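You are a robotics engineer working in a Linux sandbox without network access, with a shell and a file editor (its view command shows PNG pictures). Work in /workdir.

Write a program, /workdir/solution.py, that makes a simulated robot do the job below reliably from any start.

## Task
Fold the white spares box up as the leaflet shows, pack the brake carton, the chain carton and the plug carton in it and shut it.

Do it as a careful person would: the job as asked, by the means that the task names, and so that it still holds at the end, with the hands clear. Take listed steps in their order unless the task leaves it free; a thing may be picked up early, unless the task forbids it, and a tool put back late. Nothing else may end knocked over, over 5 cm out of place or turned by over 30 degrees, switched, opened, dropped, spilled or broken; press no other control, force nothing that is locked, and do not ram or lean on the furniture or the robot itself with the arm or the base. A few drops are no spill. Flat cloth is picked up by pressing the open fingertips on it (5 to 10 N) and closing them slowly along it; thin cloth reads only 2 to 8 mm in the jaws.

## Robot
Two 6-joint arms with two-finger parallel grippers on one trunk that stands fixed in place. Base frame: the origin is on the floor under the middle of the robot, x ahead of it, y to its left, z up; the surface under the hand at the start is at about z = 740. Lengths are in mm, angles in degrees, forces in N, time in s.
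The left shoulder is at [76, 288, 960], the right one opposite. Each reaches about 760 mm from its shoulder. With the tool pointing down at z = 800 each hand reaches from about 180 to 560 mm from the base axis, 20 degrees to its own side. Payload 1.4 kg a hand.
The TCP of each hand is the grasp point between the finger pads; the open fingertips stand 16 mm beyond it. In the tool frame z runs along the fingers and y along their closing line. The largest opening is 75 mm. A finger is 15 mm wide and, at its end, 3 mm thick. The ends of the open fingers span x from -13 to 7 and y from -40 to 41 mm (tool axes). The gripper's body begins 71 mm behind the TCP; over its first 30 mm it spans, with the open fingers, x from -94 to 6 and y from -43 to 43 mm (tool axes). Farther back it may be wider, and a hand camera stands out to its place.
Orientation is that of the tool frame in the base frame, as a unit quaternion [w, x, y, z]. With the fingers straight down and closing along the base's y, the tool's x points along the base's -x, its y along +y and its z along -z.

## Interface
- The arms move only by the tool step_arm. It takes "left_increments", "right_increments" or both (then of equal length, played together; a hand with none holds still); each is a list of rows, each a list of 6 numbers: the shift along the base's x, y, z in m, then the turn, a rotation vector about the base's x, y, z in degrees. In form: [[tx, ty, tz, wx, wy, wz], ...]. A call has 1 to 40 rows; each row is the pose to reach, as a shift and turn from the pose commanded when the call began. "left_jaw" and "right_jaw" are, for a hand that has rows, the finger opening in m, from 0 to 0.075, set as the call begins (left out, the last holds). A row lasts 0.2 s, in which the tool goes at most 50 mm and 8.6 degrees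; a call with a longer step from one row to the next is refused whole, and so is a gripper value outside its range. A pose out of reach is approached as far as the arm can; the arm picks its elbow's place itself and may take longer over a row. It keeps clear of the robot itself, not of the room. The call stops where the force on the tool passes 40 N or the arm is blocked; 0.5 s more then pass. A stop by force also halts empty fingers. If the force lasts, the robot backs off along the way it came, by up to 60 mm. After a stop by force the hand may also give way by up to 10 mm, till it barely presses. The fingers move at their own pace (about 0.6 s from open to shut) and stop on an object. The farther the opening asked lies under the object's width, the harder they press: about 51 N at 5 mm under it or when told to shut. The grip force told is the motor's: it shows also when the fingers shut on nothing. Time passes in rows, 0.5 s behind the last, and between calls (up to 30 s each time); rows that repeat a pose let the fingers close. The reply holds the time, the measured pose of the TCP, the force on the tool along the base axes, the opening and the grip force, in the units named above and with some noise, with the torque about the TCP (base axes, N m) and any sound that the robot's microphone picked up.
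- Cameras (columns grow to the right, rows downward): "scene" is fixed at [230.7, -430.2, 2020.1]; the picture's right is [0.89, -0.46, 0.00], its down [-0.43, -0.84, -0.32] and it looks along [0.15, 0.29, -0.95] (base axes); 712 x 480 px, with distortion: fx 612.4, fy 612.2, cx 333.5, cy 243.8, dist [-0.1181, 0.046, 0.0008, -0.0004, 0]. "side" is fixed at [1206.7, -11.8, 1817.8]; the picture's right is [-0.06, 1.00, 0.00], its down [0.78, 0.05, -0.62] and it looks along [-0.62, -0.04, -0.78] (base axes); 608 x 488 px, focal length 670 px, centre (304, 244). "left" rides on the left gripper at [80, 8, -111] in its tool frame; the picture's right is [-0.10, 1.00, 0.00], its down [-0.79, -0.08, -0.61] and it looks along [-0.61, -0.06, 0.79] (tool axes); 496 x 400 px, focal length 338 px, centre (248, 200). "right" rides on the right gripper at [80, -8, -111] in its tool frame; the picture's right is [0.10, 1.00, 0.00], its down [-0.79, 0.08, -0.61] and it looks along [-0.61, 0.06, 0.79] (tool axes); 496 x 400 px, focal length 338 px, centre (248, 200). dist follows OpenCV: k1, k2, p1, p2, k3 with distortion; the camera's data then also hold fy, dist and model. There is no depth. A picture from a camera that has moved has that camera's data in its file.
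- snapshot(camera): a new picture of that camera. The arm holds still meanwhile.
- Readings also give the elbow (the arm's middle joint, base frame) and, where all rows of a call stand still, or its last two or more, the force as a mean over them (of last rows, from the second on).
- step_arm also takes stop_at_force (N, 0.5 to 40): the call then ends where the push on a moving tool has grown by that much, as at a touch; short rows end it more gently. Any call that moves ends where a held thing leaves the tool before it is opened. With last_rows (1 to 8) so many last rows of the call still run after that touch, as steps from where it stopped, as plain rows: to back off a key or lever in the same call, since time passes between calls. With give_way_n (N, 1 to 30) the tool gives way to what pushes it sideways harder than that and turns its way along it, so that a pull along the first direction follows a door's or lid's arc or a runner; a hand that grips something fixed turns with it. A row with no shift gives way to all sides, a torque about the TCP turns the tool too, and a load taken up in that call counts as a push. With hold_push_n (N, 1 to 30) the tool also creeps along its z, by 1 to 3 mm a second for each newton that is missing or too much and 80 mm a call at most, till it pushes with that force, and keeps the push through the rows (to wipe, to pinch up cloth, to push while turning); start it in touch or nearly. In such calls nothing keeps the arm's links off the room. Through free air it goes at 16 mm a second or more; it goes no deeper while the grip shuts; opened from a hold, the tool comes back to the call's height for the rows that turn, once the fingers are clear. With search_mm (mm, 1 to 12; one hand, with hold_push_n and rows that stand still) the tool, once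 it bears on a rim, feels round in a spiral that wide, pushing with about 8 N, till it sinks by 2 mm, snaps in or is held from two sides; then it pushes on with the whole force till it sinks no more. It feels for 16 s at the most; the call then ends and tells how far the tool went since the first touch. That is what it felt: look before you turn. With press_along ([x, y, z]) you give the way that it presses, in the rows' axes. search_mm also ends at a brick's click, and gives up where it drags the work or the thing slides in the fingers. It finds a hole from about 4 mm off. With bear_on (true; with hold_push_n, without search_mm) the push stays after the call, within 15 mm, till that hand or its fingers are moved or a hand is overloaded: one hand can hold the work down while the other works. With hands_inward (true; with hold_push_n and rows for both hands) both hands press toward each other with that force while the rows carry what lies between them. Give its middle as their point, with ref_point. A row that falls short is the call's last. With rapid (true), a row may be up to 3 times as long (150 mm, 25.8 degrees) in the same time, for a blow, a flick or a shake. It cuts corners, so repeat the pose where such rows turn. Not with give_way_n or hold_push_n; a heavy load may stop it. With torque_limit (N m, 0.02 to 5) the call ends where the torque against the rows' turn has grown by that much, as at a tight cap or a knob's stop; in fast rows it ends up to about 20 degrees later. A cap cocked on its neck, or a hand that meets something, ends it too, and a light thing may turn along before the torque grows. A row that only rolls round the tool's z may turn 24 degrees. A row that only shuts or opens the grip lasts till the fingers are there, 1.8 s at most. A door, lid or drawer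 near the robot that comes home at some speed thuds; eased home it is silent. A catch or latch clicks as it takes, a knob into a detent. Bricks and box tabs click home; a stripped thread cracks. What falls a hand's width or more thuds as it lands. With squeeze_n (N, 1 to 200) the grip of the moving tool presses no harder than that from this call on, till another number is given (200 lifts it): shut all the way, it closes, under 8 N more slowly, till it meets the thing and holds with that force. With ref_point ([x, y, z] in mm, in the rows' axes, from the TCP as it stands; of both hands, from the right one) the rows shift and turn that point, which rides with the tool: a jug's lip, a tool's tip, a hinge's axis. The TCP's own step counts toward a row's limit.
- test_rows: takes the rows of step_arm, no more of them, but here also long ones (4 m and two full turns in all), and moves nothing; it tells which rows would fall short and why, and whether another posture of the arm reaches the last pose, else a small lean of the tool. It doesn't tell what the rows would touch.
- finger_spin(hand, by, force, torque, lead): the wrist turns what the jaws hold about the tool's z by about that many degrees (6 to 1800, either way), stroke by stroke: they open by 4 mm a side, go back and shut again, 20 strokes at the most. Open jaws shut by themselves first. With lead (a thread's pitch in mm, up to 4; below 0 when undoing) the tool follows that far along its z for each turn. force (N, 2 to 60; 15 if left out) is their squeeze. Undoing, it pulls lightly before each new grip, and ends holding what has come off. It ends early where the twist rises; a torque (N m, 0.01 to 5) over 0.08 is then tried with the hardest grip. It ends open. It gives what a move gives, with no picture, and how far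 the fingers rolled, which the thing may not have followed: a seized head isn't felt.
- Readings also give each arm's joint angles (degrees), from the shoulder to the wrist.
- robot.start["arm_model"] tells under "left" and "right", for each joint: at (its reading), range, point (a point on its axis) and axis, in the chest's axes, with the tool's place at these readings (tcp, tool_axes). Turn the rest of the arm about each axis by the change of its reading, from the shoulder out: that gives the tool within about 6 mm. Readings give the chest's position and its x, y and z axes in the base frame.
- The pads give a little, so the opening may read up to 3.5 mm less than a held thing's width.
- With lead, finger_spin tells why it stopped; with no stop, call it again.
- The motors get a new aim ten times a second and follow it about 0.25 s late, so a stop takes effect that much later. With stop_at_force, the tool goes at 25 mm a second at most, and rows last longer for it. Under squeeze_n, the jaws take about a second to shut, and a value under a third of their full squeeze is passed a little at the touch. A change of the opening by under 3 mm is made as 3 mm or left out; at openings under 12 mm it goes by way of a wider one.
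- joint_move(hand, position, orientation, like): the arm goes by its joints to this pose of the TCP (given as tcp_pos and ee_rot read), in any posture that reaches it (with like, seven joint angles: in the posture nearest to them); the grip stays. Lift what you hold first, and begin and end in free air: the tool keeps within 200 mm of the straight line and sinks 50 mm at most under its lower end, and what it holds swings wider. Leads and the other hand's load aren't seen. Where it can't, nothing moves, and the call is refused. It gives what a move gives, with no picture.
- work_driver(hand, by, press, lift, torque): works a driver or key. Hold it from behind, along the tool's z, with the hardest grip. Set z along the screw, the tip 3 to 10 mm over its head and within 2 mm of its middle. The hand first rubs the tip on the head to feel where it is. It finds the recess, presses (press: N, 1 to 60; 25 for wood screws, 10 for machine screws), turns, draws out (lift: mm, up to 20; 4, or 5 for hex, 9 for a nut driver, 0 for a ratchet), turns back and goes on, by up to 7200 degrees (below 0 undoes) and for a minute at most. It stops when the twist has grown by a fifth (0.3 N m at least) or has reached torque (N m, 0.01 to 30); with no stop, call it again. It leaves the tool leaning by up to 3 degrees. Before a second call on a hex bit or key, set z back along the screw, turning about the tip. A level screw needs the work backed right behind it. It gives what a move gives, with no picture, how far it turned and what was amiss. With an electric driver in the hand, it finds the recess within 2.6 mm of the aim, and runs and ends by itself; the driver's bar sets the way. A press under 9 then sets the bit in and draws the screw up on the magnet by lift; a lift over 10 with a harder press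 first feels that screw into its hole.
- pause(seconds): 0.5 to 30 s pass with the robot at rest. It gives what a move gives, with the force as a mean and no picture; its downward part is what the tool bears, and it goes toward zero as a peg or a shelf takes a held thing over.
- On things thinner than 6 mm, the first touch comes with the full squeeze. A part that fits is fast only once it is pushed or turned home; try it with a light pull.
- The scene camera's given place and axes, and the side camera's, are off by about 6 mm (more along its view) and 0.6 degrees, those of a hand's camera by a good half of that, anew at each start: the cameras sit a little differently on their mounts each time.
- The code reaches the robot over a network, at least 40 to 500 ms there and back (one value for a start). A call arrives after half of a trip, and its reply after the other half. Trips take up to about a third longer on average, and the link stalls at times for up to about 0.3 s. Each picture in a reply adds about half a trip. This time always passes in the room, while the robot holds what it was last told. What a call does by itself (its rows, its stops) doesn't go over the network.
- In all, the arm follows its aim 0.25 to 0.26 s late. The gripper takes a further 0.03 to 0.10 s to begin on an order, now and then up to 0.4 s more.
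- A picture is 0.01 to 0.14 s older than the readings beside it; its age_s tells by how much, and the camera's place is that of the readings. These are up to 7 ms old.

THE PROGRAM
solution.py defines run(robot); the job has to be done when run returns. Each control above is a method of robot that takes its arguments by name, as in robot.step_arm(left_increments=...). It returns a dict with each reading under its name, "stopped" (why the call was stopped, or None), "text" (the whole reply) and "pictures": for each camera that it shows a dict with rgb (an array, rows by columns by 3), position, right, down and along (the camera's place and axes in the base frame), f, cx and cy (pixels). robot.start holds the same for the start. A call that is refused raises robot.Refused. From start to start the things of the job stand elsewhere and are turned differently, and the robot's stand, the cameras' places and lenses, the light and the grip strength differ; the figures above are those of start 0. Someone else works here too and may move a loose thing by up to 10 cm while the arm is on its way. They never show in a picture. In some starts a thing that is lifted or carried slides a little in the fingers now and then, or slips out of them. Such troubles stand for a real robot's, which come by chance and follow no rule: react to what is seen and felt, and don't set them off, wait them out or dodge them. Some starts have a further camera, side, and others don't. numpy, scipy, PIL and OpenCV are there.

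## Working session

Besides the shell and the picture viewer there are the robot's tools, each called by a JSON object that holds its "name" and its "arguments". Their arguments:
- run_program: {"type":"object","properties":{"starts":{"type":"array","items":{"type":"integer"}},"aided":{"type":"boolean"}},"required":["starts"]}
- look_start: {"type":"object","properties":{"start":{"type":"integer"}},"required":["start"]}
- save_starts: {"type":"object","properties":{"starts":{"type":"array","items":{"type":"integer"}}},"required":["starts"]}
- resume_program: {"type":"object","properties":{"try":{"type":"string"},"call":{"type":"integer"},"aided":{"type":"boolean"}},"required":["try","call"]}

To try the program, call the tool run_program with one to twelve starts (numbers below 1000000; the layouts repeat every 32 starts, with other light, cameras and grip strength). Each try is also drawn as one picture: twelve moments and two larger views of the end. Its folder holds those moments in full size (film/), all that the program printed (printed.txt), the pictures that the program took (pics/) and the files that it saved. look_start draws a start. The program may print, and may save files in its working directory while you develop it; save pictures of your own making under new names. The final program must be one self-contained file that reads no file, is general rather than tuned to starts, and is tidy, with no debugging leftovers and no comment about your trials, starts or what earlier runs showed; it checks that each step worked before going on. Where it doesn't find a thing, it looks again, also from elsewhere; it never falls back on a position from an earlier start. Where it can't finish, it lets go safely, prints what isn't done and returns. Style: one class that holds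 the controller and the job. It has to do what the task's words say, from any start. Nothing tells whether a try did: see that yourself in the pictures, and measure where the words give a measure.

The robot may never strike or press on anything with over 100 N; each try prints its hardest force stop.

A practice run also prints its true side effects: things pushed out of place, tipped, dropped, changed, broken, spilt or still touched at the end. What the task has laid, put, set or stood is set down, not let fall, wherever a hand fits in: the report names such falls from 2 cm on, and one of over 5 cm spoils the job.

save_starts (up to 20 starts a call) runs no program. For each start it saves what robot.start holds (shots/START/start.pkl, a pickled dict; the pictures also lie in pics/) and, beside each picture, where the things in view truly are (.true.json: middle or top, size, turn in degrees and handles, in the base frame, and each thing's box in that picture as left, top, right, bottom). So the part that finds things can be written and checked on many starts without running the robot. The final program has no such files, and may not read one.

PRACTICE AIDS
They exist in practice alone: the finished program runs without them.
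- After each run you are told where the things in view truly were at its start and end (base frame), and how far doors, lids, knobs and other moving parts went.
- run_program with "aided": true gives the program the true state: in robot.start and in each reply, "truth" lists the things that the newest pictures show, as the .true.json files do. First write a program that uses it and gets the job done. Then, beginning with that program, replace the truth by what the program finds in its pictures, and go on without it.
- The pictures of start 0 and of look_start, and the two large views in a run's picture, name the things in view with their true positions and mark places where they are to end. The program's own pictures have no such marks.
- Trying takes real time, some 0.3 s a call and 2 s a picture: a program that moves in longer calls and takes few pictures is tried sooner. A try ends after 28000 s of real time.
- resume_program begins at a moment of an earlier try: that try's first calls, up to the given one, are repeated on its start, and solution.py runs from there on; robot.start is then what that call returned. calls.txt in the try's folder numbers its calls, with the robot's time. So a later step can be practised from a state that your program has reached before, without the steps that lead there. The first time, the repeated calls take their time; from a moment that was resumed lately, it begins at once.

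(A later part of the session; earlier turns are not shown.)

```bash
cd /workdir && cat dev/e_job1.py dev/c_arm.py
```

```text
    def radial(self, hand, place):
        return bearing(place - self.arms[hand].points[0])

    def leaning(self, hand, place, rot, least=0, most=50):
        """The pose with the least forward lean about the fingertips at which the hand reaches a place."""
        tip, poses = place + TIP * rot[:, 2], []
        for lean in range(least, most + 1, 5):
            leaned = turn(polar(self.radial(hand, place) - 90), lean) @ rot
            poses.append((tip - TIP * leaned[:, 2], leaned))
        return max(poses, key=lambda pose: min(self.leeway(hand, pose), 11))

    def way_over(self, hand, pose, height):
        """Poses that lead a hand to above a pose, with the fingertips no lower than height."""
        def raised(place, rot):
            return self.leaning(hand, place + EZ * max(0.0, TABLE + height + TIP - place[2]), rot)

        way = [raised(*self.aims[hand]), raised(*pose)]
        twists = [wrap(bearing(-rot[:, 0]) - self.radial(hand, place)) for place, rot in way]
        if abs(twists[0] - twists[1]) > 100:
            middle = (way[0][0] + way[1][0]) / 2
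            way.insert(1, self.leaning(hand, middle, tool(self.radial(hand, middle) + np.mean(twists))))
        return way

    def travel(self, hand, pose, height=110.0, jaw=None):
        return self.move(hand, *self.way_over(hand, pose, height), pose, jaw=jaw, squeeze_n=200)

    def study(self, hand, spot=(0, 0, 0)):
        """Look at a spot of the box in several postures, to learn the hand's errors."""
        centre = self.world(spot)
        heading = self.radial(hand, centre)
        fits = []
        for height, back, pitch, roll in ((140, 40, 0, 0), (95, 20, 10, 30), (95, 20, 10, -30), (90, 0, 35, 0)):
            rot = tool(heading, pitch, roll)
            place = centre + height * EZ - back * polar(heading) - TIP * rot[:, 2]
            self.travel(hand, self.leaning(hand, place, rot), height=90, jaw=OPEN)
            fits.append(self.look(hand))
        if not fits[-1] and not fits[-2]:
            self.mounts[hand].clear()
            raise Setback('the box is lost from sight')

    def lift_off(self, hand, rise=30.0, **options):
        """Take a pressing hand up into free air, where its readings tell its aim again."""
        place, rot = self.aims[hand]
        place = place - self.strain.pop(hand, 0)
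        self.move(hand, (place, rot), (place + rise * EZ, rot), speed=15, **options)
        self.aims[hand] = self.pose(hand)

    def survey(self, hand, spot=(-60, 0), guesses=({},)):
        """Look at the box from above a spot and, if that fails, from higher up."""
        for rise in (50, 130):
            place = self.world((*spot, self.clear_height() + rise + TIP))
            self.travel(hand, self.leaning(hand, place, tool(self.radial(hand, place))), height=self.clear_height() + 15, jaw=OPEN)
            if self.look(hand, guesses):
                return
            self.disturbed(25, 6)
            self.doubts = {name: 1.5 * doubt for name, doubt in self.doubts.items()}
        raise Setback('the box is lost from sight')

    def check(self, hand, guesses=({},)):
        """Look at the box from where the hand is and, if that fails, from above its middle."""
        if not self.look(hand, guesses):
            self.disturbed(15, 4)
            self.survey(hand, guesses=guesses)

    # ------------------------------------------------------------ the side walls

    def astride(self, name, side, pitch=0.0):
        """Poses of jaws that stand across the crease of a side wall.

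        The function returned takes a point (out from the crease, up from the table), the roll of the hand in the sense
        of the fold, and which place between the fingertips (out from their middle) is to be at that point."""
        _, point, outward, _ = PANELS[name]
        outward = vec(*outward, 0)
        upright = tool(bearing(outward) - 90 * side, pitch)

        def pose(out, up, roll=0.0, finger=0.0):
            return self.at(vec(*point, 0) + out * outward + up * EZ, turn(np.cross(outward, EZ), roll) @ upright, side * finger)
        return pose

    def best_astride(self, hand, name, level, furthest):
        """The way to stand across a crease that rolls furthest from a level roll, and how far that is."""
        choices = []
        for side in (1, -1):
            for pitch in (0, 12, -12, 24, -24):
                pose, reached = self.astride(name, side, pitch), None
                for roll in np.linspace(level, furthest, 6):
                    if not self.reaches(hand, pose(18, 12, roll)):
                        break
                    reached = roll
                if reached is not None:
                    choices.append((abs(reached - level) - 0.2 * abs(pitch), reached, pose))
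        if not choices:
            raise Setback(f'the {name} is out of reach')
        return max(choices, key=lambda choice: choice[0])[1:]

    def prise_up(self, hand, name):
        """One fingertip pins the floor at the crease, the other takes the wall's edge, and the hand rolls the wall up."""
        roll, pose = self.best_astride(hand, name, -3, 36)
        self.travel(hand, pose(10, 70), height=70, jaw=OPEN)
        self.check(hand)
        span = WALL * np.cos(np.radians(self.angles[name]))
        press = dict(hold_push_n=23, bear_on=True, press_along=DOWN)
        self.move(hand, pose(span / 2, 25, -2.7), pose(span / 2, 6, -2.7), speed=20, jaw=span + 12, squeeze_n=200)
        self.settle(hand, pose(span / 2, 6, -2.7))
        self.move(hand, pose(span / 2, -8, -2.7), speed=2, stop_at_force=5)
        self.move(hand, rest=1, jaw=span)
        self.move(hand, rest=5, **press)
        self.move(hand, rest=1, jaw=10, squeeze_n=13, **press)
        self.log('squeeze', hand)
        place, rot = self.aims[hand]
        outward = self.blank().rot @ vec(*PANELS[name][2], 0)
        pivot = place + TIP * rot[:, 2] - outward * (self.width(hand) / 2 + 3)

        def rolled(angle):
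            swing = turn(np.cross(outward, EZ), angle)
            return pivot + swing @ (place - pivot) - (3 + 0.2 * angle) * outward, swing @ rot

        self.move(hand, *map(rolled, np.linspace(0, roll + 3, 6)), speed=6, spin=3, **press)
        self.call('pause', seconds=1.5)
        self.log(f'roll {roll:.0f}', hand)
        self.lift_off(hand, 40, jaw=self.width(hand) + 12, squeeze_n=200)
        self.move(hand, pose(0, 90), jaw=OPEN)
        before = self.angles[name]
        self.expect(10, {name: before + 12})
        self.disturbed(10, 4)
        self.check(hand, ({}, {name: before}))

    def pinch(self, hand, name, pose, roll):
        """Take a raised side wall by its faces; the hand's roll sets the wall at 90 degrees plus roll."""
        wall, across, fingers = (polar(angle)[:2] for angle in (self.angles[name], roll, 90 + roll))
        skew = 24 * wall @ across
        jaw = abs(skew) + 19
        middle = 24 * wall + (0, CARD / 2) + skew / 2 * across
        middle = middle + fingers * max(0.0, 4 - middle[1] + jaw / 2 * abs(across[1])) / fingers[1]
        self.travel(hand, pose(*middle + 60 * fingers, roll), height=self.clear_height(), jaw=jaw)
        self.move(hand, pose(*middle + 28 * fingers, roll))
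        self.settle(hand, pose(*middle + 28 * fingers, roll), within=1.5)
        self.move(hand, pose(*middle, roll), speed=10)
        self.move(hand, rest=1, jaw=0, squeeze_n=200)
        self.log('pinched', hand)
        self.disturbed(3, 2)
        return 0.2 < self.width(hand) < 7

    @staticmethod
    def wall_grip(roll):
        """Where the fingertips hold a side wall (out from its crease, up from the table)."""
        return 22 * polar(90 + roll)[:2] + (0, CARD / 2 - 1)

    def swing_wall(self, hand, pose, start, end):
        self.move(hand, *(pose(*self.wall_grip(roll), roll) for roll in np.linspace(start, end, 6)), spin=6)

    def release_wall(self, hand, name, pose, roll, angle):
        self.move(hand, rest=1, jaw=44, squeeze_n=200)
        self.move(hand, pose(*self.wall_grip(roll) + 40 * polar(90 + roll)[:2], roll), pose(0, 100), jaw=44)
        self.move(hand, rest=1, jaw=OPEN)
        self.log('let go')
        self.expect(12, {name: angle})
        self.disturbed(6, 3)
        self.check(hand, ({}, {name: angle - 25}))

    def bend_wall(self, name):
        """Pinch a raised side wall and bend it far over, so that it springs back to square."""
        start, pose = float(np.clip(self.angles[name] - 70, -32, 0)), self.astride(name, -PANELS[name][2][0])
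        held = self.pinch('left', name, pose, start)
        if held:
            self.swing_wall('left', pose, start, 62)
            self.call('pause', seconds=2)
            self.settle('left', pose(*self.wall_grip(62), 62), within=2, tries=1)
            self.call('pause', seconds=4)
            self.log(f'over {start:.0f}', 'left')
            self.swing_wall('left', pose, 62, 0)
            self.expect(10, {ear: -12 for ear in CREASES if PANELS[ear][0] == name})
        self.release_wall('left', name, pose, 0 if held else start, 87 if held else self.angles[name])

    # ------------------------------------------------------------ moving the box

    def clearance(self, points, place, far):
        """How far the box at a place (x, y, yaw) keeps from the board and from the borders of the free table."""
        points = vec(*place[:2], 0) + points[points[:, 2] < 45] @ turn(EZ, place[2]).T
        on_board = np.abs((points - self.board.centre) @ turn(EZ, self.board.yaw))[:, :2] - BOARD[:2] / 2
        return min(on_board.max(1).min(), far - points[:, 0].max(), points[:, 0].min() - 125, 640 - points[:, 1].max())

    def free_place(self, x, y, yaw):
        """The place nearest to the given one, further to the left, that is clear of the board."""
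        points = card_points(self.angles)
        return next((vec(x, y + extra, yaw) for extra in range(0, 160, 5) if self.clearance(points, (x, y + extra, yaw), 2000) > 18),
                    vec(x, y + 160, yaw))

    def way_to(self, goal):
        """Places that lead the box to a goal over the free table."""
        points, start = card_points(self.angles), self.state[PLACE].copy()
        far = max(FAR + 20, (start[0] + (points @ turn(EZ, start[2]).T)[:, 0]).max() + 15)
        first = self.clearance(points, start, far)

        def through(*stops):
            stops = [start, *stops, goal]
            return np.vstack([np.linspace(a, b, 2 + int(np.abs((b - a) * (0.04, 0.04, 0.15)).max()))[1:] for a, b in zip(stops, stops[1:])])

        def cost(way):
            tight = min(self.clearance(points, place, far) for place in way)
            return 50 * max(0.0, min(first, 15) - tight) + np.linalg.norm(np.diff(np.vstack([start, way])[:, :2], axis=0), axis=1).sum()

        ways = [through()]
        for x in (310, 350, 390, 430):
            for y in (170, 230, 290):
                ways += [through(vec(x, y, start[2])), through(vec(x, y, start[2]), vec(x, y, goal[2]))]
        return min(ways, key=cost)

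    def slide(self, hand, way):
        """Slide the box along places; the wall in the hand is lifted a little meanwhile."""
        blank, (place, rot) = self.blank(), self.pose(hand)
        self.aims[hand] = place, rot

        def held(rise):
            swing = self.blank().rot @ blank.rot.T
            return self.blank().origin + swing @ (place - blank.origin) + rise * EZ, swing @ rot

        poses = [held(10), *(held(10) for self.state[PLACE] in way)]
        self.move(hand, *poses, speed=20, spin=5)
        self.settle(hand, poses[-1], within=3, tries=2)
        self.move(hand, held(1))
        self.log(f'carried {self.state[PLACE]}', hand)

    def carry(self, *place, walls=SIDES[:1], sides=(1, -1)):
        """The left hand takes the box by a raised side wall and slides it to a place, with new grips as the wrist needs them."""
        hand, goal = 'left', self.free_place(*place)
        if self.grip is not None:
            self.shift(*(place if place[2] > -30 else HANDOVER))
            self.let_go()
        for _ in range(5):
            if np.abs((self.state[PLACE] - goal) / (15, 15, 6)).max() < 1:
                return
            way, start, choices = self.way_to(goal), self.state[PLACE].copy(), []
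            for name in walls:
                roll = float(np.clip(self.angles[name] - 70, -32, SQUARE))
                for side, pitch in ((side, pitch) for side in sides for pitch in (0, 20, -20) if self.angles[name] > 18):
                    pose = self.astride(name, side, pitch)
                    if not self.reaches(hand, pose(*self.wall_grip(roll), roll)):
                        continue
                    poses = []
                    for self.state[PLACE] in way:
                        poses.append(pose(*self.wall_grip(SQUARE), SQUARE))
                        if not self.reaches(hand, poses[-1]) or poses[-1][0][0] < NEAR:
                            poses.pop()
                            break
                    self.state[PLACE] = start
                    choices.append((len(poses) - abs(pitch) / 30, name, pose, roll, poses))
            _, name, pose, roll, poses = max(choices, key=lambda choice: choice[0], default=(0, 0, 0, 0, []))
            if not poses:
                raise Setback('the box cannot be moved to where both hands reach it')
            if self.pinch(hand, name, pose, roll):
                self.swing_wall(hand, pose, roll, SQUARE)
                roll = SQUARE
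                self.slide(hand, way[:len(poses)])
            self.release_wall(hand, name, pose, roll, max(self.angles[name], 40))

    def card_place(self, name):
        """Where the middle of a panel is."""
        return self.world(self.card(name, (*OUTLINES[name].mean(0), 0)))

    def clear_height(self):
        """A height at which the fingertips pass over the box."""
        return 30 + card_points(self.angles)[:, 2].max()

    def fold_sides(self):
        first = max(SIDES, key=lambda name: (self.angles[name] > 27, min(self.card_place(name)[0], 280), name == 'left side'))
        self.until(first, 27, self.prise_up, 'left', first, tries=9)
        for name in SIDES:
            if self.angles[name] < 83:
                self.carry(350, 255, -78, walls=SIDES)
            self.until(name, 27, self.prise_up, 'left', name, tries=9)
            self.until(name, 83, self.bend_wall, name)
# ---------------------------------------------------------------- the arms

JOINTS = [0, 1, 3, 4, 5, 6]
STIFFNESS = vec(300, 300, 300, 20, 20, 20) * 1000
ELBOW = (24, 143)
TIP = 16.0
SHOULDER, UPPER_ARM, FOREARM, WRIST_LINK, WRIST_POINT = vec(20, 40.9), 264.0, vec(245, 60), 74.0, vec(-44, 0, -166.3)
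# What sets a hand off its readings: six joint offsets (degrees), the give of five joints (degrees per N m), a shift (mm).
ERROR_SPREAD = vec(0.5, 0.5, 0.5, 4, 4, 4, 0.3, 0.3, 1, 1, 1, 3.5, 3.5, 1.5)


def arm_of(start, hand):
    model = start['arm_model'][hand]
    chest, axes = vec(*start['chest position']), np.array(start['chest axes'], float)
    limits = np.array(model['range'], float)[JOINTS]
    limits[2] = ELBOW
    return SimpleNamespace(home=vec(*model['at'])[JOINTS], limits=limits,
                           points=chest + np.array(model['point'])[JOINTS] @ axes, axes=unit(np.array(model['axis'])[JOINTS] @ axes),
                           tcp=chest + vec(*model['tcp']) @ axes,
                           rot=Rotation.from_matrix((np.array(model['tool_axes']) @ axes).T).as_matrix())


def forward(arm, joints):
    """The tool's place and axes, and the points and axes of the joints."""
    rot, shift, points, axes = np.eye(3), np.zeros(3), [], []
    for point, axis, angle in zip(arm.points, arm.axes, joints - arm.home):
        points.append(rot @ point + shift)
        axes.append(rot @ axis)
        rot = rot @ turn(axis, angle)
        shift = points[-1] - rot @ point
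    return rot @ arm.tcp + shift, rot @ arm.rot, np.array(points), np.array(axes)


def inverse(arm, pose):
    """Joint angles for a pose, and how many degrees they keep from their limits."""
    wrist = pose[0] + pose[1] @ WRIST_POINT - arm.points[0]
    heading, sense = bearing(wrist), np.sign(arm.axes[0, 2])
    wrist, rot = wrist @ turn(EZ, heading), turn(EZ, -heading) @ pose[1]
    dip = bearing((rot[0, 2], -rot[2, 2]))
    out, up = wrist[::2] - SHOULDER - WRIST_LINK * polar(-dip)[:2]
    upper, fore = UPPER_ARM, np.linalg.norm(FOREARM)
    bend = np.degrees(np.arccos(np.clip((out ** 2 + up ** 2 - upper ** 2 - fore ** 2) / (2 * upper * fore), -1, 1)))
    shoulder = bearing((up, out)) - bearing(upper * EX + fore * polar(bend))
    elbow = bend + bearing(FOREARM)
    sideways = np.degrees(np.arcsin(np.clip(rot[1, 2], -1, 1)))
    front = -rot[:, 0] @ turn(EY, dip) @ turn(EZ, sideways)
    joints = vec(sense * heading, shoulder, elbow, wrap(dip + 90 - shoulder - elbow), 90 - sense * sideways, -sense * bearing(front[:0:-1]))
    return np.clip(joints, *arm.limits.T), min((joints - arm.limits[:, 0]).min(), (arm.limits[:, 1] - joints).min())


def give(arm, joints, force):
    """How far the soft joints let the fingertips yield to a force."""
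    place, rot, points, axes = forward(arm, joints)
    levers = np.cross(axes, place + TIP * rot[:, 2] - points)
    return levers.T @ (levers @ force / STIFFNESS)


def hand_error(arm, joints, errors):
    """The shift and the rotation that take the read pose of a hand to its true pose."""
    def bent(angles):
        place, rot, points, axes = forward(arm, angles)
        masses = [(0.6, points[1:3].mean(0), 1), (0.8, points[2:4].mean(0), 2), (0.45, points[3], 2), (0.4, points[4], 3),
                  (0.4, points[5], 4), (0.7, (points[5] + place) / 2, 5)]
        load = vec(*(sum(mass * (centre - points[i]) for mass, centre, link in masses if link >= i) @ np.cross(axes[i], EZ)
                     for i in range(1, 6))) * 0.00981
        true_place, true_rot, _, _ = forward(arm, angles + errors[:6] + np.r_[0, errors[6:11] * load])
        return true_place - place, true_rot @ rot.T

    shift, rot = bent(joints)
    return shift - bent(arm.home)[0] + errors[11:], rot
```

```bash
cd /workdir && cat dev/e_job2.py dev/e_job3.py dev/e_job4.py
```

```text
    # ------------------------------------------------------------ one hand pins the card

    def park(self, hand):
        self.travel(hand, PARKED[hand], height=self.clear_height() + 30)

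    def press(self, hand, force, rows):
        """Build up a force (base axes) on what the fingertips touch, and keep it."""
        self.strain[hand] = give(self.arms[hand], self.joints(hand), force)
        way = unit(self.strain[hand])
        self.move(hand, rest=rows, hold_push_n=float(force @ way), bear_on=True, press_along=way.tolist())

    def pin(self, hand, spot, lean, toward, twist, force=15):
        """Press a spot of the card on the table with the shut fingertips, and keep it pressed.

        The fingers lean toward, and the hand is twisted to, bearings that count from the arm's own."""
        tip = self.world((*spot, CARD))
        radial = self.radial(hand, tip)
        rot = turn(polar(radial + toward - 90), lean) @ tool(radial + twist)
        place = tip - TIP * rot[:, 2]
        self.travel(hand, (place + (self.clear_height() - CARD) * EZ, rot), height=self.clear_height() + 20, jaw=0)
        self.settle(hand, self.aims[hand], within=3, tries=1)
        self.move(hand, (place + 12 * EZ, rot), speed=20)
        self.move(hand, (place - 20 * EZ, rot), speed=4, stop_at_force=6)
        self.press(hand, -force * EZ, 8)
        self.log('pinned', hand)
        self.disturbed(8, 2)

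    def unpin(self, hand):
        self.lift_off(hand, 35)
        self.disturbed(6, 2)
        self.park(hand)

    # ------------------------------------------------------------ the ears

    def ear_pose(self, hand, name, style, angle, rise=0.0):
        """The pose in which a hand's shut fingers stand behind an ear that is folded to an angle.

        As far as the wrist lets it, the hand's front faces the ear's end (facing 1) or its crease (-1)."""
        (_, point, outward, _), (facing, twists, lean, roll) = PANELS[name], style
        (rot, shift), (square, _) = (panel_frames({**self.angles, name: a})[name] for a in (angle, 90))
        touch = self.world(rot @ vec(np.sign(OUTLINES[name][0, 0]) * 143, point[1] + 42 * outward[1], -CARD / 2) + shift)
        along, square, inward = (self.blank().rot @ v for v in (rot @ vec(*outward, 0), square @ vec(*outward, 0), rot[:, 2]))
        radial = self.radial(hand, touch)
        twist = wrap(bearing(square) + 90 - 90 * facing - radial) + wrap(bearing(along) - bearing(square))
        axes = turn(polar(radial), roll) @ tool(radial + np.clip(twist, *twists))
        _, axes = self.leaning(hand, touch - 12 * inward + (rise - 5) * EZ, axes, lean)
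        corners = SHUT_FINGERS @ axes.T
        lead = corners[np.argmax(corners @ inward)]
        tip = touch - (lead @ inward) * inward - 0.5 * (lead @ along) * along + (rise - 21) * EZ
        return tip - TIP * axes[:, 2], axes

    def fold_ear(self, hand, name, style, view):
        """Sweep an ear round far past square, so that it stays folded; the other hand holds the box."""
        def behind(angle, rise=0.0):
            return self.ear_pose(hand, name, style, angle, rise)

        self.survey(hand, view)
        start, wall = self.angles[name] - 20, PANELS[name][0]
        self.travel(hand, behind(start, 40), height=90, jaw=0)
        self.settle(hand, behind(start, 40), within=2, tries=2)
        self.move(hand, behind(start, -6), speed=15)
        self.log('ear start', hand)
        self.move(hand, *(behind(angle, np.interp(angle, (60, 120), (-6, 0))) for angle in np.linspace(start, 146, 11)), speed=15)
        self.settle(hand, behind(146), within=2, tries=1)
        self.call('pause', seconds=4)
        self.log('ear over', hand, OTHER[hand])
        self.move(hand, behind(120), behind(100), behind(80, 10), behind(70, 75), speed=20)
        self.expect(12, {name: 78})
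        self.expect(5, {wall: self.angles[wall]})
        self.disturbed(6, 2)
        self.survey(hand, view, ({}, {name: 45}))
        self.log('ear done')

    def fold_front_ear(self, name, place, view):
        self.carry(*place)
        if not self.mounts['right']:
            self.park('left')
            self.study('right', (10, -125, 0))
        self.pin('left', (0, 50), 15, -90, -30, 18)
        self.fold_ear('right', name, (-1, (-100, 95), 20, 0), view)
        self.park('right')
        self.lift_off('left', 35)
        self.disturbed(3, 1)
        self.survey('left', (-40, -60))

    def fold_front_ears(self):
        for name, place, view in (('left front ear', (455, 240, -15), (0, -140)), ('right front ear', (410, 245, -37), (50, -130))):
            self.until(name, 72, self.fold_front_ear, name, place, view)
    # ------------------------------------------------------------ the front wall

    def card(self, name, point, **angles):
        """Where a point of a panel (flat place, height over its mid-plane) is in the box frame."""
        rot, shift = panel_frames({**self.angles, **angles})[name]
        return rot @ vec(*point) + shift

    def swung(self, pose, point, axis, angle):
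        """A pose turned about a line of the box frame."""
        pivot, swing = self.world(point), turn(self.blank().rot @ axis, angle)
        return pivot + swing @ (pose[0] - pivot), swing @ pose[1]

    def crease_front(self):
        """Take the box by its right wall and tip it forward, so that the table bends the front wall up."""
        self.carry(410, 245, -37)
        pose = self.astride('right side', 1)
        if self.pinch('left', 'right side', pose, SQUARE):
            place, rot = self.aims['left'] = self.pose('left')
            way = [self.swung((place + 2 * EZ, rot), (0, -76.5, 3), EX, angle) for angle in range(0, 61, 4)]
            while len(way) > 1 and not self.allowed('left', way):
                way.pop()
            self.move('left', *way, spin=5)
            self.call('pause', seconds=4)
            self.log(f'tipped {4 * len(way) - 4}', 'left')
            self.move('left', *way[::-1], (place, rot), spin=5)
            self.log('back', 'left')
            self.expect(15, {'front': 20})
        self.release_wall('left', 'right side', pose, SQUARE, 87)
        self.survey('left', (-60, -110), ({}, {'front': 5}))
        self.log('front')

    def front_pose(self, y, z, roll, finger):
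        """The right hand across the front wall, with a place between its fingertips at (y, z)."""
        return self.at((30, y, z), tool(0, 0, roll), finger)

    def roll_front(self):
        """The inner finger pushes the front panels up and over the ears; the outer one then backs the front wall."""
        def under(front, jaw, roll):
            edge = self.card('inner', (0, -178, -CARD / 2), front=front)[1:]
            y, z = edge + 15 * polar(-max(front, 106 - roll))[:2] - 3 * polar(roll)[:2]
            return self.front_pose(y, z, roll, jaw / 2)

        def over(top, inner, low=None):
            tip = self.card('inner', (0, -163, -CARD / 2), front=90, top=top, inner=inner)[1:]
            span = 50 * polar(38)[:2] if low is None else tip - (-79, low)
            return self.front_pose(*tip - 3 * (top < 60) * unit(span), bearing(span), np.linalg.norm(span) / 2), np.linalg.norm(span)

        front = self.angles['front']
        place, rot = under(front - 10, 0, 18)
        self.travel('right', (place + 30 * EZ, rot), height=self.clear_height(), jaw=0)
        self.settle('right', (place, rot), within=2)
        fronts = np.linspace(front, 88, 6)
        jaws, rolls = np.interp(fronts, (35, 65), (0, 50)), np.interp(fronts, (30, 70), (18, 38))
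        self.steer('right', [under(*step) for step in zip(fronts, jaws, rolls)], list(jaws))
        steps = [over(*step) for step in ((20, 0), (45, 0), (68, 0), (88, 2, 24), (90, 25, 20), (90, 45, 18))]
        steps += [(self.front_pose(-80, z, 1, -jaw / 2), jaw) for z, jaw in ((16, 32), (10, 34), (7, 30))]
        self.steer('right', *map(list, zip(*steps)))
        self.move('right', rest=2, jaw=0)
        self.log('shut', 'right')
        for squeeze in (20, 10, 7, 4):
            self.move('right', rest=3, jaw=0, squeeze_n=squeeze)
        self.move('right', rest=2, jaw=24, squeeze_n=200)
        self.aims['right'] = self.pose('right')
        self.move('right', self.front_pose(-73.5, 100, 10, 0))
        self.log('open', 'right')
        self.expect(6, {'front': 90, 'top': 80, 'inner': 100, 'left front ear': 90, 'right front ear': 90})

    def seat_front(self):
        """Press on the rolled wall with both fingertips till its tabs click home."""
        def top(z):
            return self.leaning('right', *self.at(vec(0, -70.5, z), tool(90)), 10)

        self.travel('right', top(70), height=80, jaw=70)
        self.settle('right', top(70))
        self.steer('right', [top(z) for z in (62, 57, 53, 49)], most=6)
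        self.press('right', -16 * EZ, 8)
        self.lift_off('right', 40)

    def lock_front(self):
        self.carry(380, 195, -40, sides=(1,))
        self.pin('left', (-30, 40), 20, -125, 0, 20)
        self.survey('right', (40, -150))
        self.roll_front()
        self.unpin('left')
        self.survey('right', (20, -130), SPRUNG)
        if self.angles['inner'] > 80:
            self.seat_front()
        self.park('right')
        self.disturbed(4, 2)
        self.survey('left', (-60, -60), SPRUNG)

    def fold_front(self):
        self.until('front', 12, self.crease_front)
        self.until('inner', 85, self.lock_front, tries=1)

    # ------------------------------------------------------------ the right hand holds the box by its front wall

    def front_grip(self, out=0.0, roll=0.0, jaw=9.0):
        """The right hand with its outer fingertip on the front wall, rolled outward about it, or drawn out from there."""
        axes = turn(EX, roll) @ tool(0, 20)
        return self.at(self.grip - out * axes[:, 2], axes, -jaw / 2)

    def hold(self, x=-45, z=14):
        if not (-35 < self.state[PLACE][2] < 15 and self.reaches('right', self.at(vec(x, -78, 90), tool(0, 20)), 8)):
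            self.carry(*HANDOVER)
        self.park('left')
        self.grip = vec(x, -77.8, z)
        self.travel('right', self.front_grip(75 - z), height=90, jaw=36)
        self.settle('right', self.front_grip(70 - z), within=1.5)
        self.move('right', self.front_grip(), speed=12)
        self.move('right', rest=1, jaw=0, squeeze_n=200)
        self.disturbed(3, 2)
        self.log('held', 'right')
        if not 5 < self.width('right') < 13:
            raise Setback('the front wall is not in the hand')

    def let_go(self):
        self.move('right', rest=1, jaw=36)
        self.move('right', self.front_grip(70), speed=20)
        self.grip = None
        self.disturbed(3, 2)
        self.travel('right', PARKED['right'], height=100)
        self.survey('left', (-80, 40))

    def shift(self, *place, grip=(-45, 14)):
        """The right hand slides the box to a place and goes on holding it."""
        if self.grip is None:
            self.hold(*grip)
        self.slide('right', self.way_to(self.free_place(*place)))
        self.disturbed(5, 2)
        if self.width('right') < 5:
            raise Setback('the front wall slipped from the hand')

    def fold_back_ear(self, name, place, style, view):
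        self.shift(*place)
        self.fold_ear('left', name, style, view)
        self.park('left')

    def fold_back_ears(self):
        for name, *how in (('right back ear', (410, 185, 30), (-1, (-90, 90), 15, -25), (60, 120)),
                           ('left back ear', (440, 175, -28), (1, (-25, 100), 0, -20), (-80, 120))):
            self.until(name, 72, self.fold_back_ear, name, *how)

    def fold_back(self):
        self.until('back', 24, self.raise_back)

    def raise_back(self):
        """Take the box by its left wall and stand it on its back, so that the table bends the back wall up."""
        self.carry(420, 170, -15)
        pose = self.astride('left side', 1, 28)
        if self.pinch('left', 'left side', pose, 0):
            place, rot = self.aims['left'] = self.pose('left')
            way = [self.swung((place + 2 * EZ, rot), (0, 76.5, 3), EX, -angle) for angle in range(0, 93, 4)]
            while len(way) > 1 and not (self.reaches('left', way[-1]) and self.allowed('left', way)):
                way.pop()
            self.move('left', *way, spin=5)
            self.call('pause', seconds=5)
            self.log(f'tipped {4 * len(way) - 4}', 'left')
            self.move('left', *way[::-1], (place, rot), spin=5)
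            self.log('back', 'left')
            self.expect(15, {'back': 50})
        self.move('left', rest=1, jaw=40)
        self.move('left', pose(0, 110), jaw=40)
        self.disturbed(6, 3)
        self.survey('left', (-120, 40), ({}, {'back': 25}))

    # ------------------------------------------------------------ the wings and the flap

    def on_panel(self, name, point, axes, out=0.0, **angles):
        """The pose that puts the fingertips at a point of a panel, or out from it; point and axes are those of the flat blank."""
        rot, shift = panel_frames({**self.angles, **angles})[name]
        return self.at(rot @ (vec(*point) - out * axes[:, 2]) + shift, rot @ axes)

    def bend_panel(self, name, point, heading, pitch, over, release):
        """Pinch a panel of the raised lid at a point, bend it over and let go of it at the release angle.

        At heading and pitch 0 the fingers come from the flap's end, with the hand's front to the right."""
        def grip(angle, out=0.0):
            return self.on_panel(name, point, turn(EX, -90) @ tool(heading, pitch), out, **{name: angle})

        start = self.angles[name]
        self.travel('left', grip(start, 48), height=self.clear_height(), jaw=50)
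        self.settle('left', grip(start, 48), within=1.5)
        self.move('left', grip(start), speed=12)
        self.move('left', rest=1, jaw=0, squeeze_n=200)
        self.log(name + ' held', 'left')
        if 0.5 < self.width('left') < 7:
            self.move('left', *map(grip, np.linspace(start, over, 10)), spin=6)
            self.settle('left', grip(over), within=2, tries=1)
            self.call('pause', seconds=5)
            self.log('over', 'left')
            self.move('left', *map(grip, np.linspace(over, release, 6)))
            self.expect(10, {name: 0.585 * over})
            start = release
        self.move('left', rest=1, jaw=30)
        self.move('left', grip(start, 50), speed=20)
        self.expect(6, {'back': self.angles['back']})
        self.disturbed(5, 2)
        self.log('bent')

    def crease_wing(self, name):
        place, point, pitch = ((430, 171, -15), (-117, 222, 0), 45) if name == 'left wing' else ((440, 190, 35), (120, 226, 0), -5)
        self.shift(*place)
        self.survey('left', (min(point[0] + 30, 0), 150))
        self.bend_panel(name, point, 0, pitch, 106, 65)
        self.survey('left', (min(point[0] + 30, 0), 150))
        self.park('left')

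    def square_wing(self, name):
        sign = PANELS[name][2][0]
        self.carry(345, 270, -95)
        self.survey('left', (0, -10))
        self.bend_panel(name, (sign * 116, 205, 0), 90 + 90 * sign, 90, 160, 95)
        self.expect(6, {'lid': self.angles['lid'], 'flap': self.angles['flap']})
        self.disturbed(15, 5)
        self.survey('left', (0, -10))

    def crease_flap(self):
        self.shift(440, 190, 35)
        self.survey('left', (0, 150))
        self.bend_panel('flap', (0, 286, 0), 0, 0, 102, 62)
        self.survey('left', (0, 150))
        self.park('left')

    def fold_lid(self):
        for name in ('right wing', 'left wing'):
            self.until(name, 45, self.crease_wing, name)
        for name in ('left wing', 'right wing'):
            self.until(name, 88, self.square_wing, name)
        self.until('flap', 45, self.crease_flap)
```

```bash
cd /workdir && cat dev/e_job5.py dev/e_job6.py dev/e_job7.py dev/z_dev.py; cat off.py
```

```text
    # ------------------------------------------------------------ packing

    def in_box(self, points):
        blank = self.blank()
        return (points - blank.origin) @ blank.rot

    def ground(self, point):
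        """The height of what lies under a point."""
        if within(OUTLINES['floor'], self.in_box(point)[:2]):
            return TABLE + CARD
        return TABLE + BOARD[2] * (np.abs((point - self.board.centre) @ turn(EZ, self.board.yaw))[:2] < BOARD[:2] / 2).all()

    def look_for(self, name, spot, twist=0):
        for pitch in range(0, 50, 5):
            rot = tool(self.radial('right', spot) + twist, pitch)
            place = vec(*spot[:2], TABLE + 10) + rot @ vec(35, 0, -160)
            place[0] = max(place[0], NEAR + 30)
            if self.reaches('right', (place, rot), 8):
                break
        self.travel('right', (place, rot), height=110, jaw=OPEN)
        return find_carton(self.hand_view('right'), name, self.ground)

    def seek_carton(self, name):
        """Find a carton with the hand's camera: where the scene camera shows it, else over the board, the table and the box."""
        self.park('right')
        rough = find_carton(self.scene_view(), name, self.ground)
        along = 80 * polar(self.board.yaw + 90)
        spots = [self.board.centre + share * along for share in (0, 1, -1)] + [self.world((x, y, 0)) for x, y in ((0, -130), (0, 0))]
        for spot in ([rough.foot] if rough else []) + spots:
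            for twist in (0, 50):
                carton = self.look_for(name, spot, twist)
                if carton:
                    return carton
        raise Setback(f'the {name} is not to be seen')

    @staticmethod
    def carton_grip(carton, flip, pitch, roll):
        """The pose that takes a carton by its sides, the opening for it, and how high over its foot the fingertips are."""
        jaw = min(carton.size[:2]) + 24 - abs(roll) / 3
        height = max(6, carton.size[2] - 22, jaw / 2 * abs(np.sin(np.radians(roll))) - 1)
        rot = tool(carton.yaw + 90 * (carton.size[0] < carton.size[1]) + flip, pitch, roll)
        return (carton.foot + height * EZ - TIP * rot[:, 2], rot), jaw, height

    def grip_style(self, carton, wanted):
        """Flip, pitch and roll of a grip on a carton that is in reach, the pitch near the wanted one; None if there is none."""
        styles = [(flip, pitch, roll) for flip in (0, 180) for pitch in range(-10, 41, 10) for roll in (0, 8, -8, 16, -16, 23, -23)]
        for style in sorted(styles, key=lambda style: abs(style[1] - wanted) / 3 + abs(style[2])):
            (place, rot), _, _ = self.carton_grip(carton, *style)
            way = [(place + offset, rot) for offset in (-65 * rot[:, 2], 40 * EZ, 0)]
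            if all(self.reaches('right', pose, 6) for pose in way) and self.allowed('right', [(p - 10 * EX, r) for p, r in way]):
                return style
        return None

    def draw_near(self, carton):
        """Rake a carton that lies out of reach to the hand's side with both fingertips."""
        radial = self.radial('right', carton.foot)
        away, depth = min(((carton.yaw + 90 * k, carton.size[k % 2]) for k in range(4)), key=lambda side: abs(wrap(side[0] - radial)))
        sense = 1 if np.linalg.norm((carton.foot - self.arms['right'].points[0])[:2]) > 400 else -1
        start = carton.foot + sense * (depth / 2 + 30) * polar(away) + (TIP + 8) * EZ
        place, rot = self.leaning('right', start, tool(away))
        self.travel('right', (place + 40 * EZ, rot), height=70, jaw=30)
        self.settle('right', (place, rot), within=2, tries=1)
        end = place - sense * 95 * polar(away)
        self.move('right', (end, rot), speed=10)
        self.move('right', (end + sense * 15 * polar(away), rot), (end + sense * 15 * polar(away) + 60 * EZ, rot), speed=20)

    def slot(self, name, size):
        """Where across the box a carton goes: at its usual place, unless a packed one is in the way."""
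        taken = [self.in_box(other.foot + CORNERS * other.size @ turn(EZ, other.yaw).T)[:, 0] for other in self.packed.values()]

        def room(x):
            return min([max(xs.min() - x, x - xs.max()) for xs in taken] + [86 - abs(x)]) - min(size[:2]) / 2

        return max(range(-70, 71, 2), key=lambda x: min(room(x), 12) - 0.01 * abs(x - SLOTS[name]))

    def take_carton(self, name, carton, wanted):
        """Grip a carton, if it still lies there; tells the hand's pitch and the height of its fingertips over the carton's foot."""
        style = self.grip_style(carton, wanted)
        if style is None:
            return self.draw_near(carton)
        (place, rot), _, _ = self.carton_grip(carton, *style)
        self.travel('right', (place - 65 * rot[:, 2], rot), height=80, jaw=OPEN)
        seen, carton = carton, find_carton(self.hand_view('right'), name, self.ground)
        self.log(f'{name} {seen.foot} {seen.yaw:.0f} {style} -> {carton and (carton.foot, round(carton.yaw), round(carton.error, 1))}')
        if carton is None or np.linalg.norm(carton.foot - seen.foot) > 25:
            return None
        skew = wrap(2 * (carton.yaw - seen.yaw)) / 2
        if abs(skew) > 20 or (carton.size != seen.size).any():
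            return None
        carton.yaw = seen.yaw + skew
        (place, rot), jaw, height = self.carton_grip(carton, *style)
        self.move('right', (place + 30 * EZ, rot), jaw=jaw)
        self.settle('right', (place + 30 * EZ, rot), within=1.5, tries=2)
        self.move('right', (place, rot), speed=10)
        self.laden = True
        self.move('right', rest=1, jaw=0, squeeze_n=30)
        self.log('gripped', 'right')
        return (style[1], height) if -6 < self.width('right') - min(carton.size[:2]) < 9 else None

    def lay_carton(self, x, lean, pitch, height):
        """Set the carton in the hand down on the box's floor, x across it; tells whether it stayed in the hand till then."""
        def over_slot(rise):
            return self.at(vec(x, 4, CARD + height + rise), tool(90, lean))

        rise = 64 + 45 * abs(np.sin(np.radians(lean - pitch)))
        place, rot = self.aims['right']
        self.move('right', (place + 35 * EZ, rot), speed=15)
        if self.width('right') > 12:
            self.move('right', *self.way_over('right', over_slot(rise), height + rise), over_slot(rise), speed=25)
        self.log(f'over slot {x} lean {lean}', 'right')
        if self.width('right') > 12:
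            self.settle('right', over_slot(rise), within=1.5, tries=2)
            self.move('right', over_slot(25), speed=10)
        if self.width('right') <= 12:
            return False
        self.move('right', over_slot(-3), speed=5, squeeze_n=15)
        self.log('down', 'right')
        self.move('right', rest=2, jaw=self.width('right') + 12, squeeze_n=200)
        self.move('right', over_slot(75), speed=15)
        return True

    def pack_carton(self, name):
        carton = self.seek_carton(name)
        if not self.holds(carton):
            x = self.slot(name, carton.size)
            lean = next((lean for lean in range(10, 40, 5) if self.reaches('right', self.at(vec(x, 4, 85), tool(90, lean)), 8)), 40)
            grip = self.take_carton(name, carton, lean)
            laid = grip and self.lay_carton(x, lean, *grip)
            self.move('right', rest=1, jaw=OPEN, squeeze_n=200)
            self.laden = False
            carton = laid and self.look_for(name, self.world((x, 0, 0)))
            self.log(f'placed {carton and (self.in_box(carton.foot), round(carton.yaw - self.state[30]), round(carton.error, 1))}')
        if carton and self.holds(carton):
            self.packed[name] = carton

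    def holds(self, carton):
        """Whether a carton lies in the box, clear of the places that the wings and the flap go to."""
        corners = self.in_box(carton.foot + CORNERS * carton.size @ turn(EZ, carton.yaw).T)
        return (np.abs(corners[:, :2] - (0, 7)) < (89, 70)).all()

    def pack(self):
        self.carry(380, 145, -20)
        self.park('left')
        for name in CARTONS:
            for _ in range(5):
                if name not in self.packed:
                    self.pack_carton(name)
            if name not in self.packed:
                raise Setback(f'the {name} is not in the box')
        self.park('right')

    # ------------------------------------------------------------ shutting the lid

    def on_lid(self, point):
        """The open left hand with one fingertip at a point; the other one is lower and further back."""
        return self.at(point, turn(EX, -28) @ tool(0, 5), -OPEN / 2)

    def behind_lid(self, lid, reach):
        """The left fingertip on the lid's back, reach from its crease; the back wall stands upright."""
        return self.on_lid(self.card('lid', (-10, 124.8 + reach, -1.5), back=90, lid=lid))

    def backing(self, lid):
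        """One left fingertip on the lowered lid, the other behind the back wall."""
        return self.behind_lid(lid, 65 / np.sin(np.radians(lid)))

    def raise_lid(self):
        """Lead the lid by its far edge till the back wall stands against the ears."""
        def behind_edge(back, lid, off=0.0, rise=0.0):
            return self.on_lid(self.card('lid', (-10, 268, 0), back=back, lid=lid) + turn(EX, -28) @ vec(0, 10 + off, rise - 22))

        back, lid = self.angles['back'], self.angles['lid']
        self.travel('left', behind_edge(back, lid, 40, 30), height=self.clear_height() + 35, jaw=OPEN)
        self.move('left', behind_edge(back, lid, 25), *(behind_edge(angle, lid) for angle in np.linspace(back, 90, 8)), speed=15)
        self.log('lid up', 'left', finger=-OPEN / 2)

    def lower_lid(self):
        """The left hand pushes the lid down till its wings are in the box; the right one backs the front wall meanwhile."""
        self.shift(400, 165, 8, grip=(-15, 32))
        self.survey('left', (-60, 60))
        self.raise_lid()
        steps = [(lid, reach, 0, 0) for lid, reach in ((8, 105), (16, 75), (25, 55))]
        steps += [(26, 55, 8, 18), (28, 55, 25, 26), (34, 55, 45, 26), (47, 55, 60, 26), (58, 60, 60, 26), (63, 66, 60, 26), (67, 69, 60, 26)]
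        for lid, reach, roll, jaw in steps:
            self.steer('left', [self.behind_lid(lid, reach)], most=15)
            self.steer('right', [self.front_grip(0, roll, max(jaw, 9))], [jaw], most=15)
        self.move('right', self.front_grip(50, 60, 26), speed=10)
        self.grip = None

    def tuck_flap(self):
        """The right fingertips push the flap in over the front wall, and the left ones lower it behind that wall."""
        def post(y, z):
            return self.at(vec(-20, y, z), turn(EX, 12) @ tool(0, 20))

        self.move('right', post(-118, 66), jaw=0)
        self.steer('left', [self.backing(67)] * 2, most=8)
        self.steer('right', [post(y, 59) for y in (-100, -84, -72, -62, -60, -60)], most=36)
        self.steer('left', [self.backing(lid) for lid in (72, 76, 79)], most=8)
        self.steer('right', [post(-66, 59)])
        self.steer('left', [self.backing(83)], most=8)
        self.move('right', post(-90, 62), post(-130, 100))

    def press_lid(self):
        self.steer('left', [self.backing(lid) for lid in (87, 90, 91)], most=6)
        self.call('pause', seconds=5)
        self.log('pressed', 'left', finger=-OPEN / 2)
        self.lift_off('left', 70)

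    def shut_lid(self):
        self.lower_lid()
        self.tuck_flap()
        self.park('right')
        self.press_lid()
        self.call('pause', seconds=3)
        self.expect(6, {'back': 88, 'lid': 92, 'flap': 90})
        self.disturbed(8, 3)
        self.survey('left', (-110, 0), ({}, {'back': 50, 'lid': 42, 'flap': 58}))

    def shut(self):
        self.until('lid', 84, self.shut_lid)

    # ------------------------------------------------------------ the whole job

    def table_views(self):
        """Views of the table: from the scene camera and, for as long as more are needed, from the raised hands."""
        yield self.scene_view()
        for hand, y in (('left', 230), ('right', -200), ('left', 60), ('right', -40)):
            place = vec(300, y, TABLE + 280)
            self.travel(hand, self.leaning(hand, place, tool(0, -10)), height=self.clear_height(), jaw=OPEN)
            view = self.hand_view(hand)
            self.park(hand)
            yield view

    def locate(self, guess):
        """Find the box and the board anywhere on the table; the box may also be folded as guessed."""
        loose = {name: max(2 * doubt, 6) for name, doubt in self.doubts.items() if doubt}
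        fits = (find_box(view, angles, loose) for view in self.table_views() for angles in (self.angles, guess))
        fit = next(filter(None, fits), None)
        board = next(filter(None, map(find_board, self.table_views())), None)
        if fit is None or board is None:
            raise Setback(f'the {"box" if board else "board"} is not to be seen')
        self.board, self.state[PLACE] = board, (*fit.blank.origin[:2], wrap(bearing(fit.blank.rot[:, 0]) + 40) - 40)
        self.covariance[PLACE] = self.covariance[:, PLACE] = 0
        self.disturbed(15, 3)
        self.doubts.update(loose)
        self.log(f'located {self.state[PLACE]} {fit.share:.2f} board {board.centre} {board.yaw}')
        if self.mounts['left']:
            self.survey('left', guesses=({}, guess))
            return
        self.study('left')
        shift = self.blank().origin[:2] - fit.blank.origin[:2]
        if np.linalg.norm(shift) < 35:
            self.scene_shift[:2] += shift
            board.centre[:2] += shift

    def withdraw(self):
        """Set down what is carried, let go of the box and take both hands away."""
        for hand in HANDS:
            self.aims[hand] = place, rot = self.aims[hand] if hand in self.strain else self.pose(hand)
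            with suppress(Setback):
                if hand == 'right' and self.laden and self.width(hand) > 12:
                    self.move(hand, (vec(*place[:2], TABLE + TIP + 5), rot), speed=5, stop_at_force=12)
                self.move(hand, rest=1, jaw=self.width(hand) + 25, squeeze_n=200)
                self.lift_off(hand, max(10.0, TABLE + 90 - place[2]))
        self.grip, self.laden = None, False
        for hand in HANDS:
            with suppress(Setback):
                self.park(hand)

    def until(self, name, angle, action, *arguments, tries=3):
        """Repeat an action till a crease is seen to have reached an angle."""
        for _ in range(tries):
            if self.angles[name] < angle:
                action(*arguments)
        if self.angles[name] < angle:
            raise Setback(f'the {name} stays at {self.angles[name]:.0f} degrees')

    def work(self, first=0):
        steps = [(self.fold_sides, 'side walls up'), (self.fold_front_ears, 'front ears in'), (self.fold_front, 'front wall rolled in'),
                 (self.fold_back_ears, 'back ears in'), (self.fold_back, 'back wall up'), (self.fold_lid, 'wings and flap folded'),
                 (self.pack, 'cartons packed'), (self.shut, 'lid shut')][first:]
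        lost, setbacks, before = self.board is None, 0, dict(self.angles)
        while steps and setbacks < 5:
            try:
                if lost:
                    self.withdraw()
                    self.locate(before)
                lost, before = False, dict(self.angles)
                self.log(f'STEP {8 - len(steps)}')
                steps[0][0]()
                steps, setbacks = steps[1:], 0
            except (Setback, self.robot.Refused) as setback:
                print(f'Setback ({steps[0][1]}): {setback}')
                lost, setbacks = True, setbacks + 1
        self.withdraw()
        print('Not done: ' + ', '.join(words for _, words in steps) if steps else 'The box is folded, packed and shut.')
    def report(self, hand, view, fit):
        pass


import pickle,base64,traceback
RESUME=None
import builtins
LOG=[]
def print(*a):
    t=' '.join(map(str,a)); LOG.append(t)
    if t.startswith(('Setback','Not done','The box','Traceback')): builtins.print(t[-600:])
np.set_printoptions(precision=1,suppress=True,linewidth=200)
SH={'left front ear':'lfe','right front ear':'rfe','left back ear':'lbe','right back ear':'rbe','left side':'ls','right side':'rs','front wall':'fw','wall top':'wt','inner wall':'iw','back wall':'bw','lid':'lid','left lid wing':'lw','right lid wing':'rw','lid flap':'flap'}
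MY={'lfe':'left front ear','rfe':'right front ear','lbe':'left back ear','rbe':'right back ear','ls':'left side','rs':'right side','fw':'front','wt':'top','iw':'inner','bw':'back','lid':'lid','lw':'left wing','rw':'right wing','flap':'flap'}
def overlay(view,blank):
    im=view.rgb[...,::-1].astype(np.uint8).copy(); im[view.blind>0]//=2
    for u,v in card_edges(view)[0]: im[int(round(v))%im.shape[0],int(round(u))%im.shape[1]]=(0,200,0)
    if blank is not None:
        for u,v in visible_rims(view,blank)[2]: cv2.circle(im,(int(round(u)),int(round(v))),1,(0,0,255),-1)
    return im
class Dev(BoxFolder):
    verbose=True
    def __init__(s,robot):
        s.T={}; s.ang={}; s.shown={}; s.n=0; s.calls=0; s.hist={}; s.note(robot.start)
        if RESUME is None: super().__init__(robot)
        else:
            s.strain={}; s.packed={}; s.laden=False; s.scene_shift=np.zeros(3); s.__dict__.update(pickle.loads(base64.b64decode(RESUME))); s.robot=robot; s.reply={**s.reply,**robot.start}; [a.limits.__setitem__(2,ELBOW) for a in s.arms.values()]; s.note(robot.start)
    def keep(s):
        s.hist[s.calls]=pickle.dumps({k:(v if k!='reply' else {a:b for a,b in v.items() if a not in('pictures','truth')}) for k,v in s.__dict__.items() if k not in('robot','hist')})
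    def finish(s):
        open('log.txt','w').write('\n'.join(LOG)+'\n'); s.keep(); pickle.dump(s.hist,open('states.pkl','wb'))
    def note(s,r):
        for t in r.get('truth',[]) or []:
            s.T[t['name']]=t; n=t['name'].replace('white spares box ','')
            if n in SH: s.ang[SH[n]]=t['now']
    def call(s,control,**a):
        s.keep(); r=super().call(control,**a); s.note(r); s.calls+=1
        x=[l for l in r['text'].split('\n') if l and not l.startswith(('clock','left_','right_','chest','left joints','right joints','truth','stops so far'))]
        if x and control not in('snapshot','test_rows'): print(f'   #{s.calls}',' | '.join(l.replace('the force on the tool changed by as much as was asked','touch').replace("; the commanded pose now lies on the row's line, as far along as the tool got",'').replace('out of reach, approached as far as the arm can','SHORT')[:120] for l in x))
        return r
    def truth_box(s):
        b=s.T['white spares box']; return vec(*b['centre'][:2],b['yaw'])
    def changed(s):
        o=' '.join(f'{k}={v:.0f}' for k,v in s.ang.items() if abs(v-s.shown.get(k,0))>0.9)
        for k,v in s.ang.items():
            if abs(v-s.shown.get(k,0))>0.9: s.shown[k]=v
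        if 'white spares box' in s.T:
            b=(*s.truth_box().astype(int).tolist(),s.T['white spares box']['tilt'])
            if b!=s.shown.get('box'): s.shown['box']=b; o+=f' box{b}'
        return o
    def log(s,tag,*hands,finger=0):
        o=f"[{s.reply['clock']:.0f} #{s.calls}] {tag}:"
        for h in hands: o+=f" {h[0]} tip{s.tip(h,finger if h==hands[0] else 0)} F{(s.force(h)@s.blank().rot).round().astype(int)} w{s.width(h):.0f}"
        print(o,s.changed())
    def report(s,hand,view,fit):
        s.n+=1; s.last=(fit.found,round(fit.share,2)) if fit else None; pickle.dump((view.rgb.astype(np.uint8),{k:v for k,v in view.__dict__.items() if k!='rgb'},s.state.copy(),dict(s.angles),dict(s.doubts),dict(s.ang)),open(f'view{s.calls:03d}.pkl','wb')); cv2.imwrite(f'look{s.calls:03d}.png',cv2.rotate(overlay(view,fit and fit.blank),cv2.ROTATE_180))
    def look(s,hand,guesses=({},)):
        before=s.state[PLACE].copy(); a0=dict(s.angles); fit=super().look(hand,guesses)
        if fit is None: print(f'   #{s.calls} look {hand[0]} FAILED',s.last); return fit
        if s.verbose: print(f'   #{s.calls} look {hand[0]} {fit.found}/{fit.share:.2f} moved{s.state[PLACE]-before}',' '.join(f"{k}={s.angles[m]:.0f}±{s.doubts[m]:.0f}({s.ang.get(k,-1):.0f})" for k,m in MY.items() if abs(s.angles[m]-a0[m])>3 or abs(s.angles[m]-s.ang.get(k,s.angles[m]))>4))
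        return fit
def run(robot):
    s=Dev(robot)
    try: job(s)
    except Exception: print('Traceback '+traceback.format_exc()[-580:])
    s.finish()
import pickle,sys,glob,numpy as np
sys.path.insert(0,'/workdir'); import solution as S
from solution import *
def load(run,call):
    d=sorted(glob.glob('/workdir/runs/'+run+'*'))[-1]
    s=S.Dev.__new__(S.Dev); s.__dict__.update(pickle.loads(pickle.load(open(d+'/states.pkl','rb'))[call])); s.hist={}
    s.allowed=lambda hand,poses: min(p[0][0] for p in poses)>(235 if hand=='left' else 200)
    return s
def show(s,hand,pose):
    p,r=pose; b=s.blank(); rad=s.radial(hand,p)
    return f"{hand[0]} tip{((p+16*r[:,2]-b.origin)@b.rot).round()} lean {np.degrees(np.arccos(min(1,-r[2,2]))):.0f} to {wrap(bearing(r[:,2])-rad):.0f} twist {wrap(bearing(-r[:,0])-rad):.0f}"
exec(open('/workdir/dev/solver.py').read())
def balls(s,hand,poses): return np.vstack([arm_balls(s.arms[hand],p,inverse(s.arms[hand],p)[0]) for p in poses])
```

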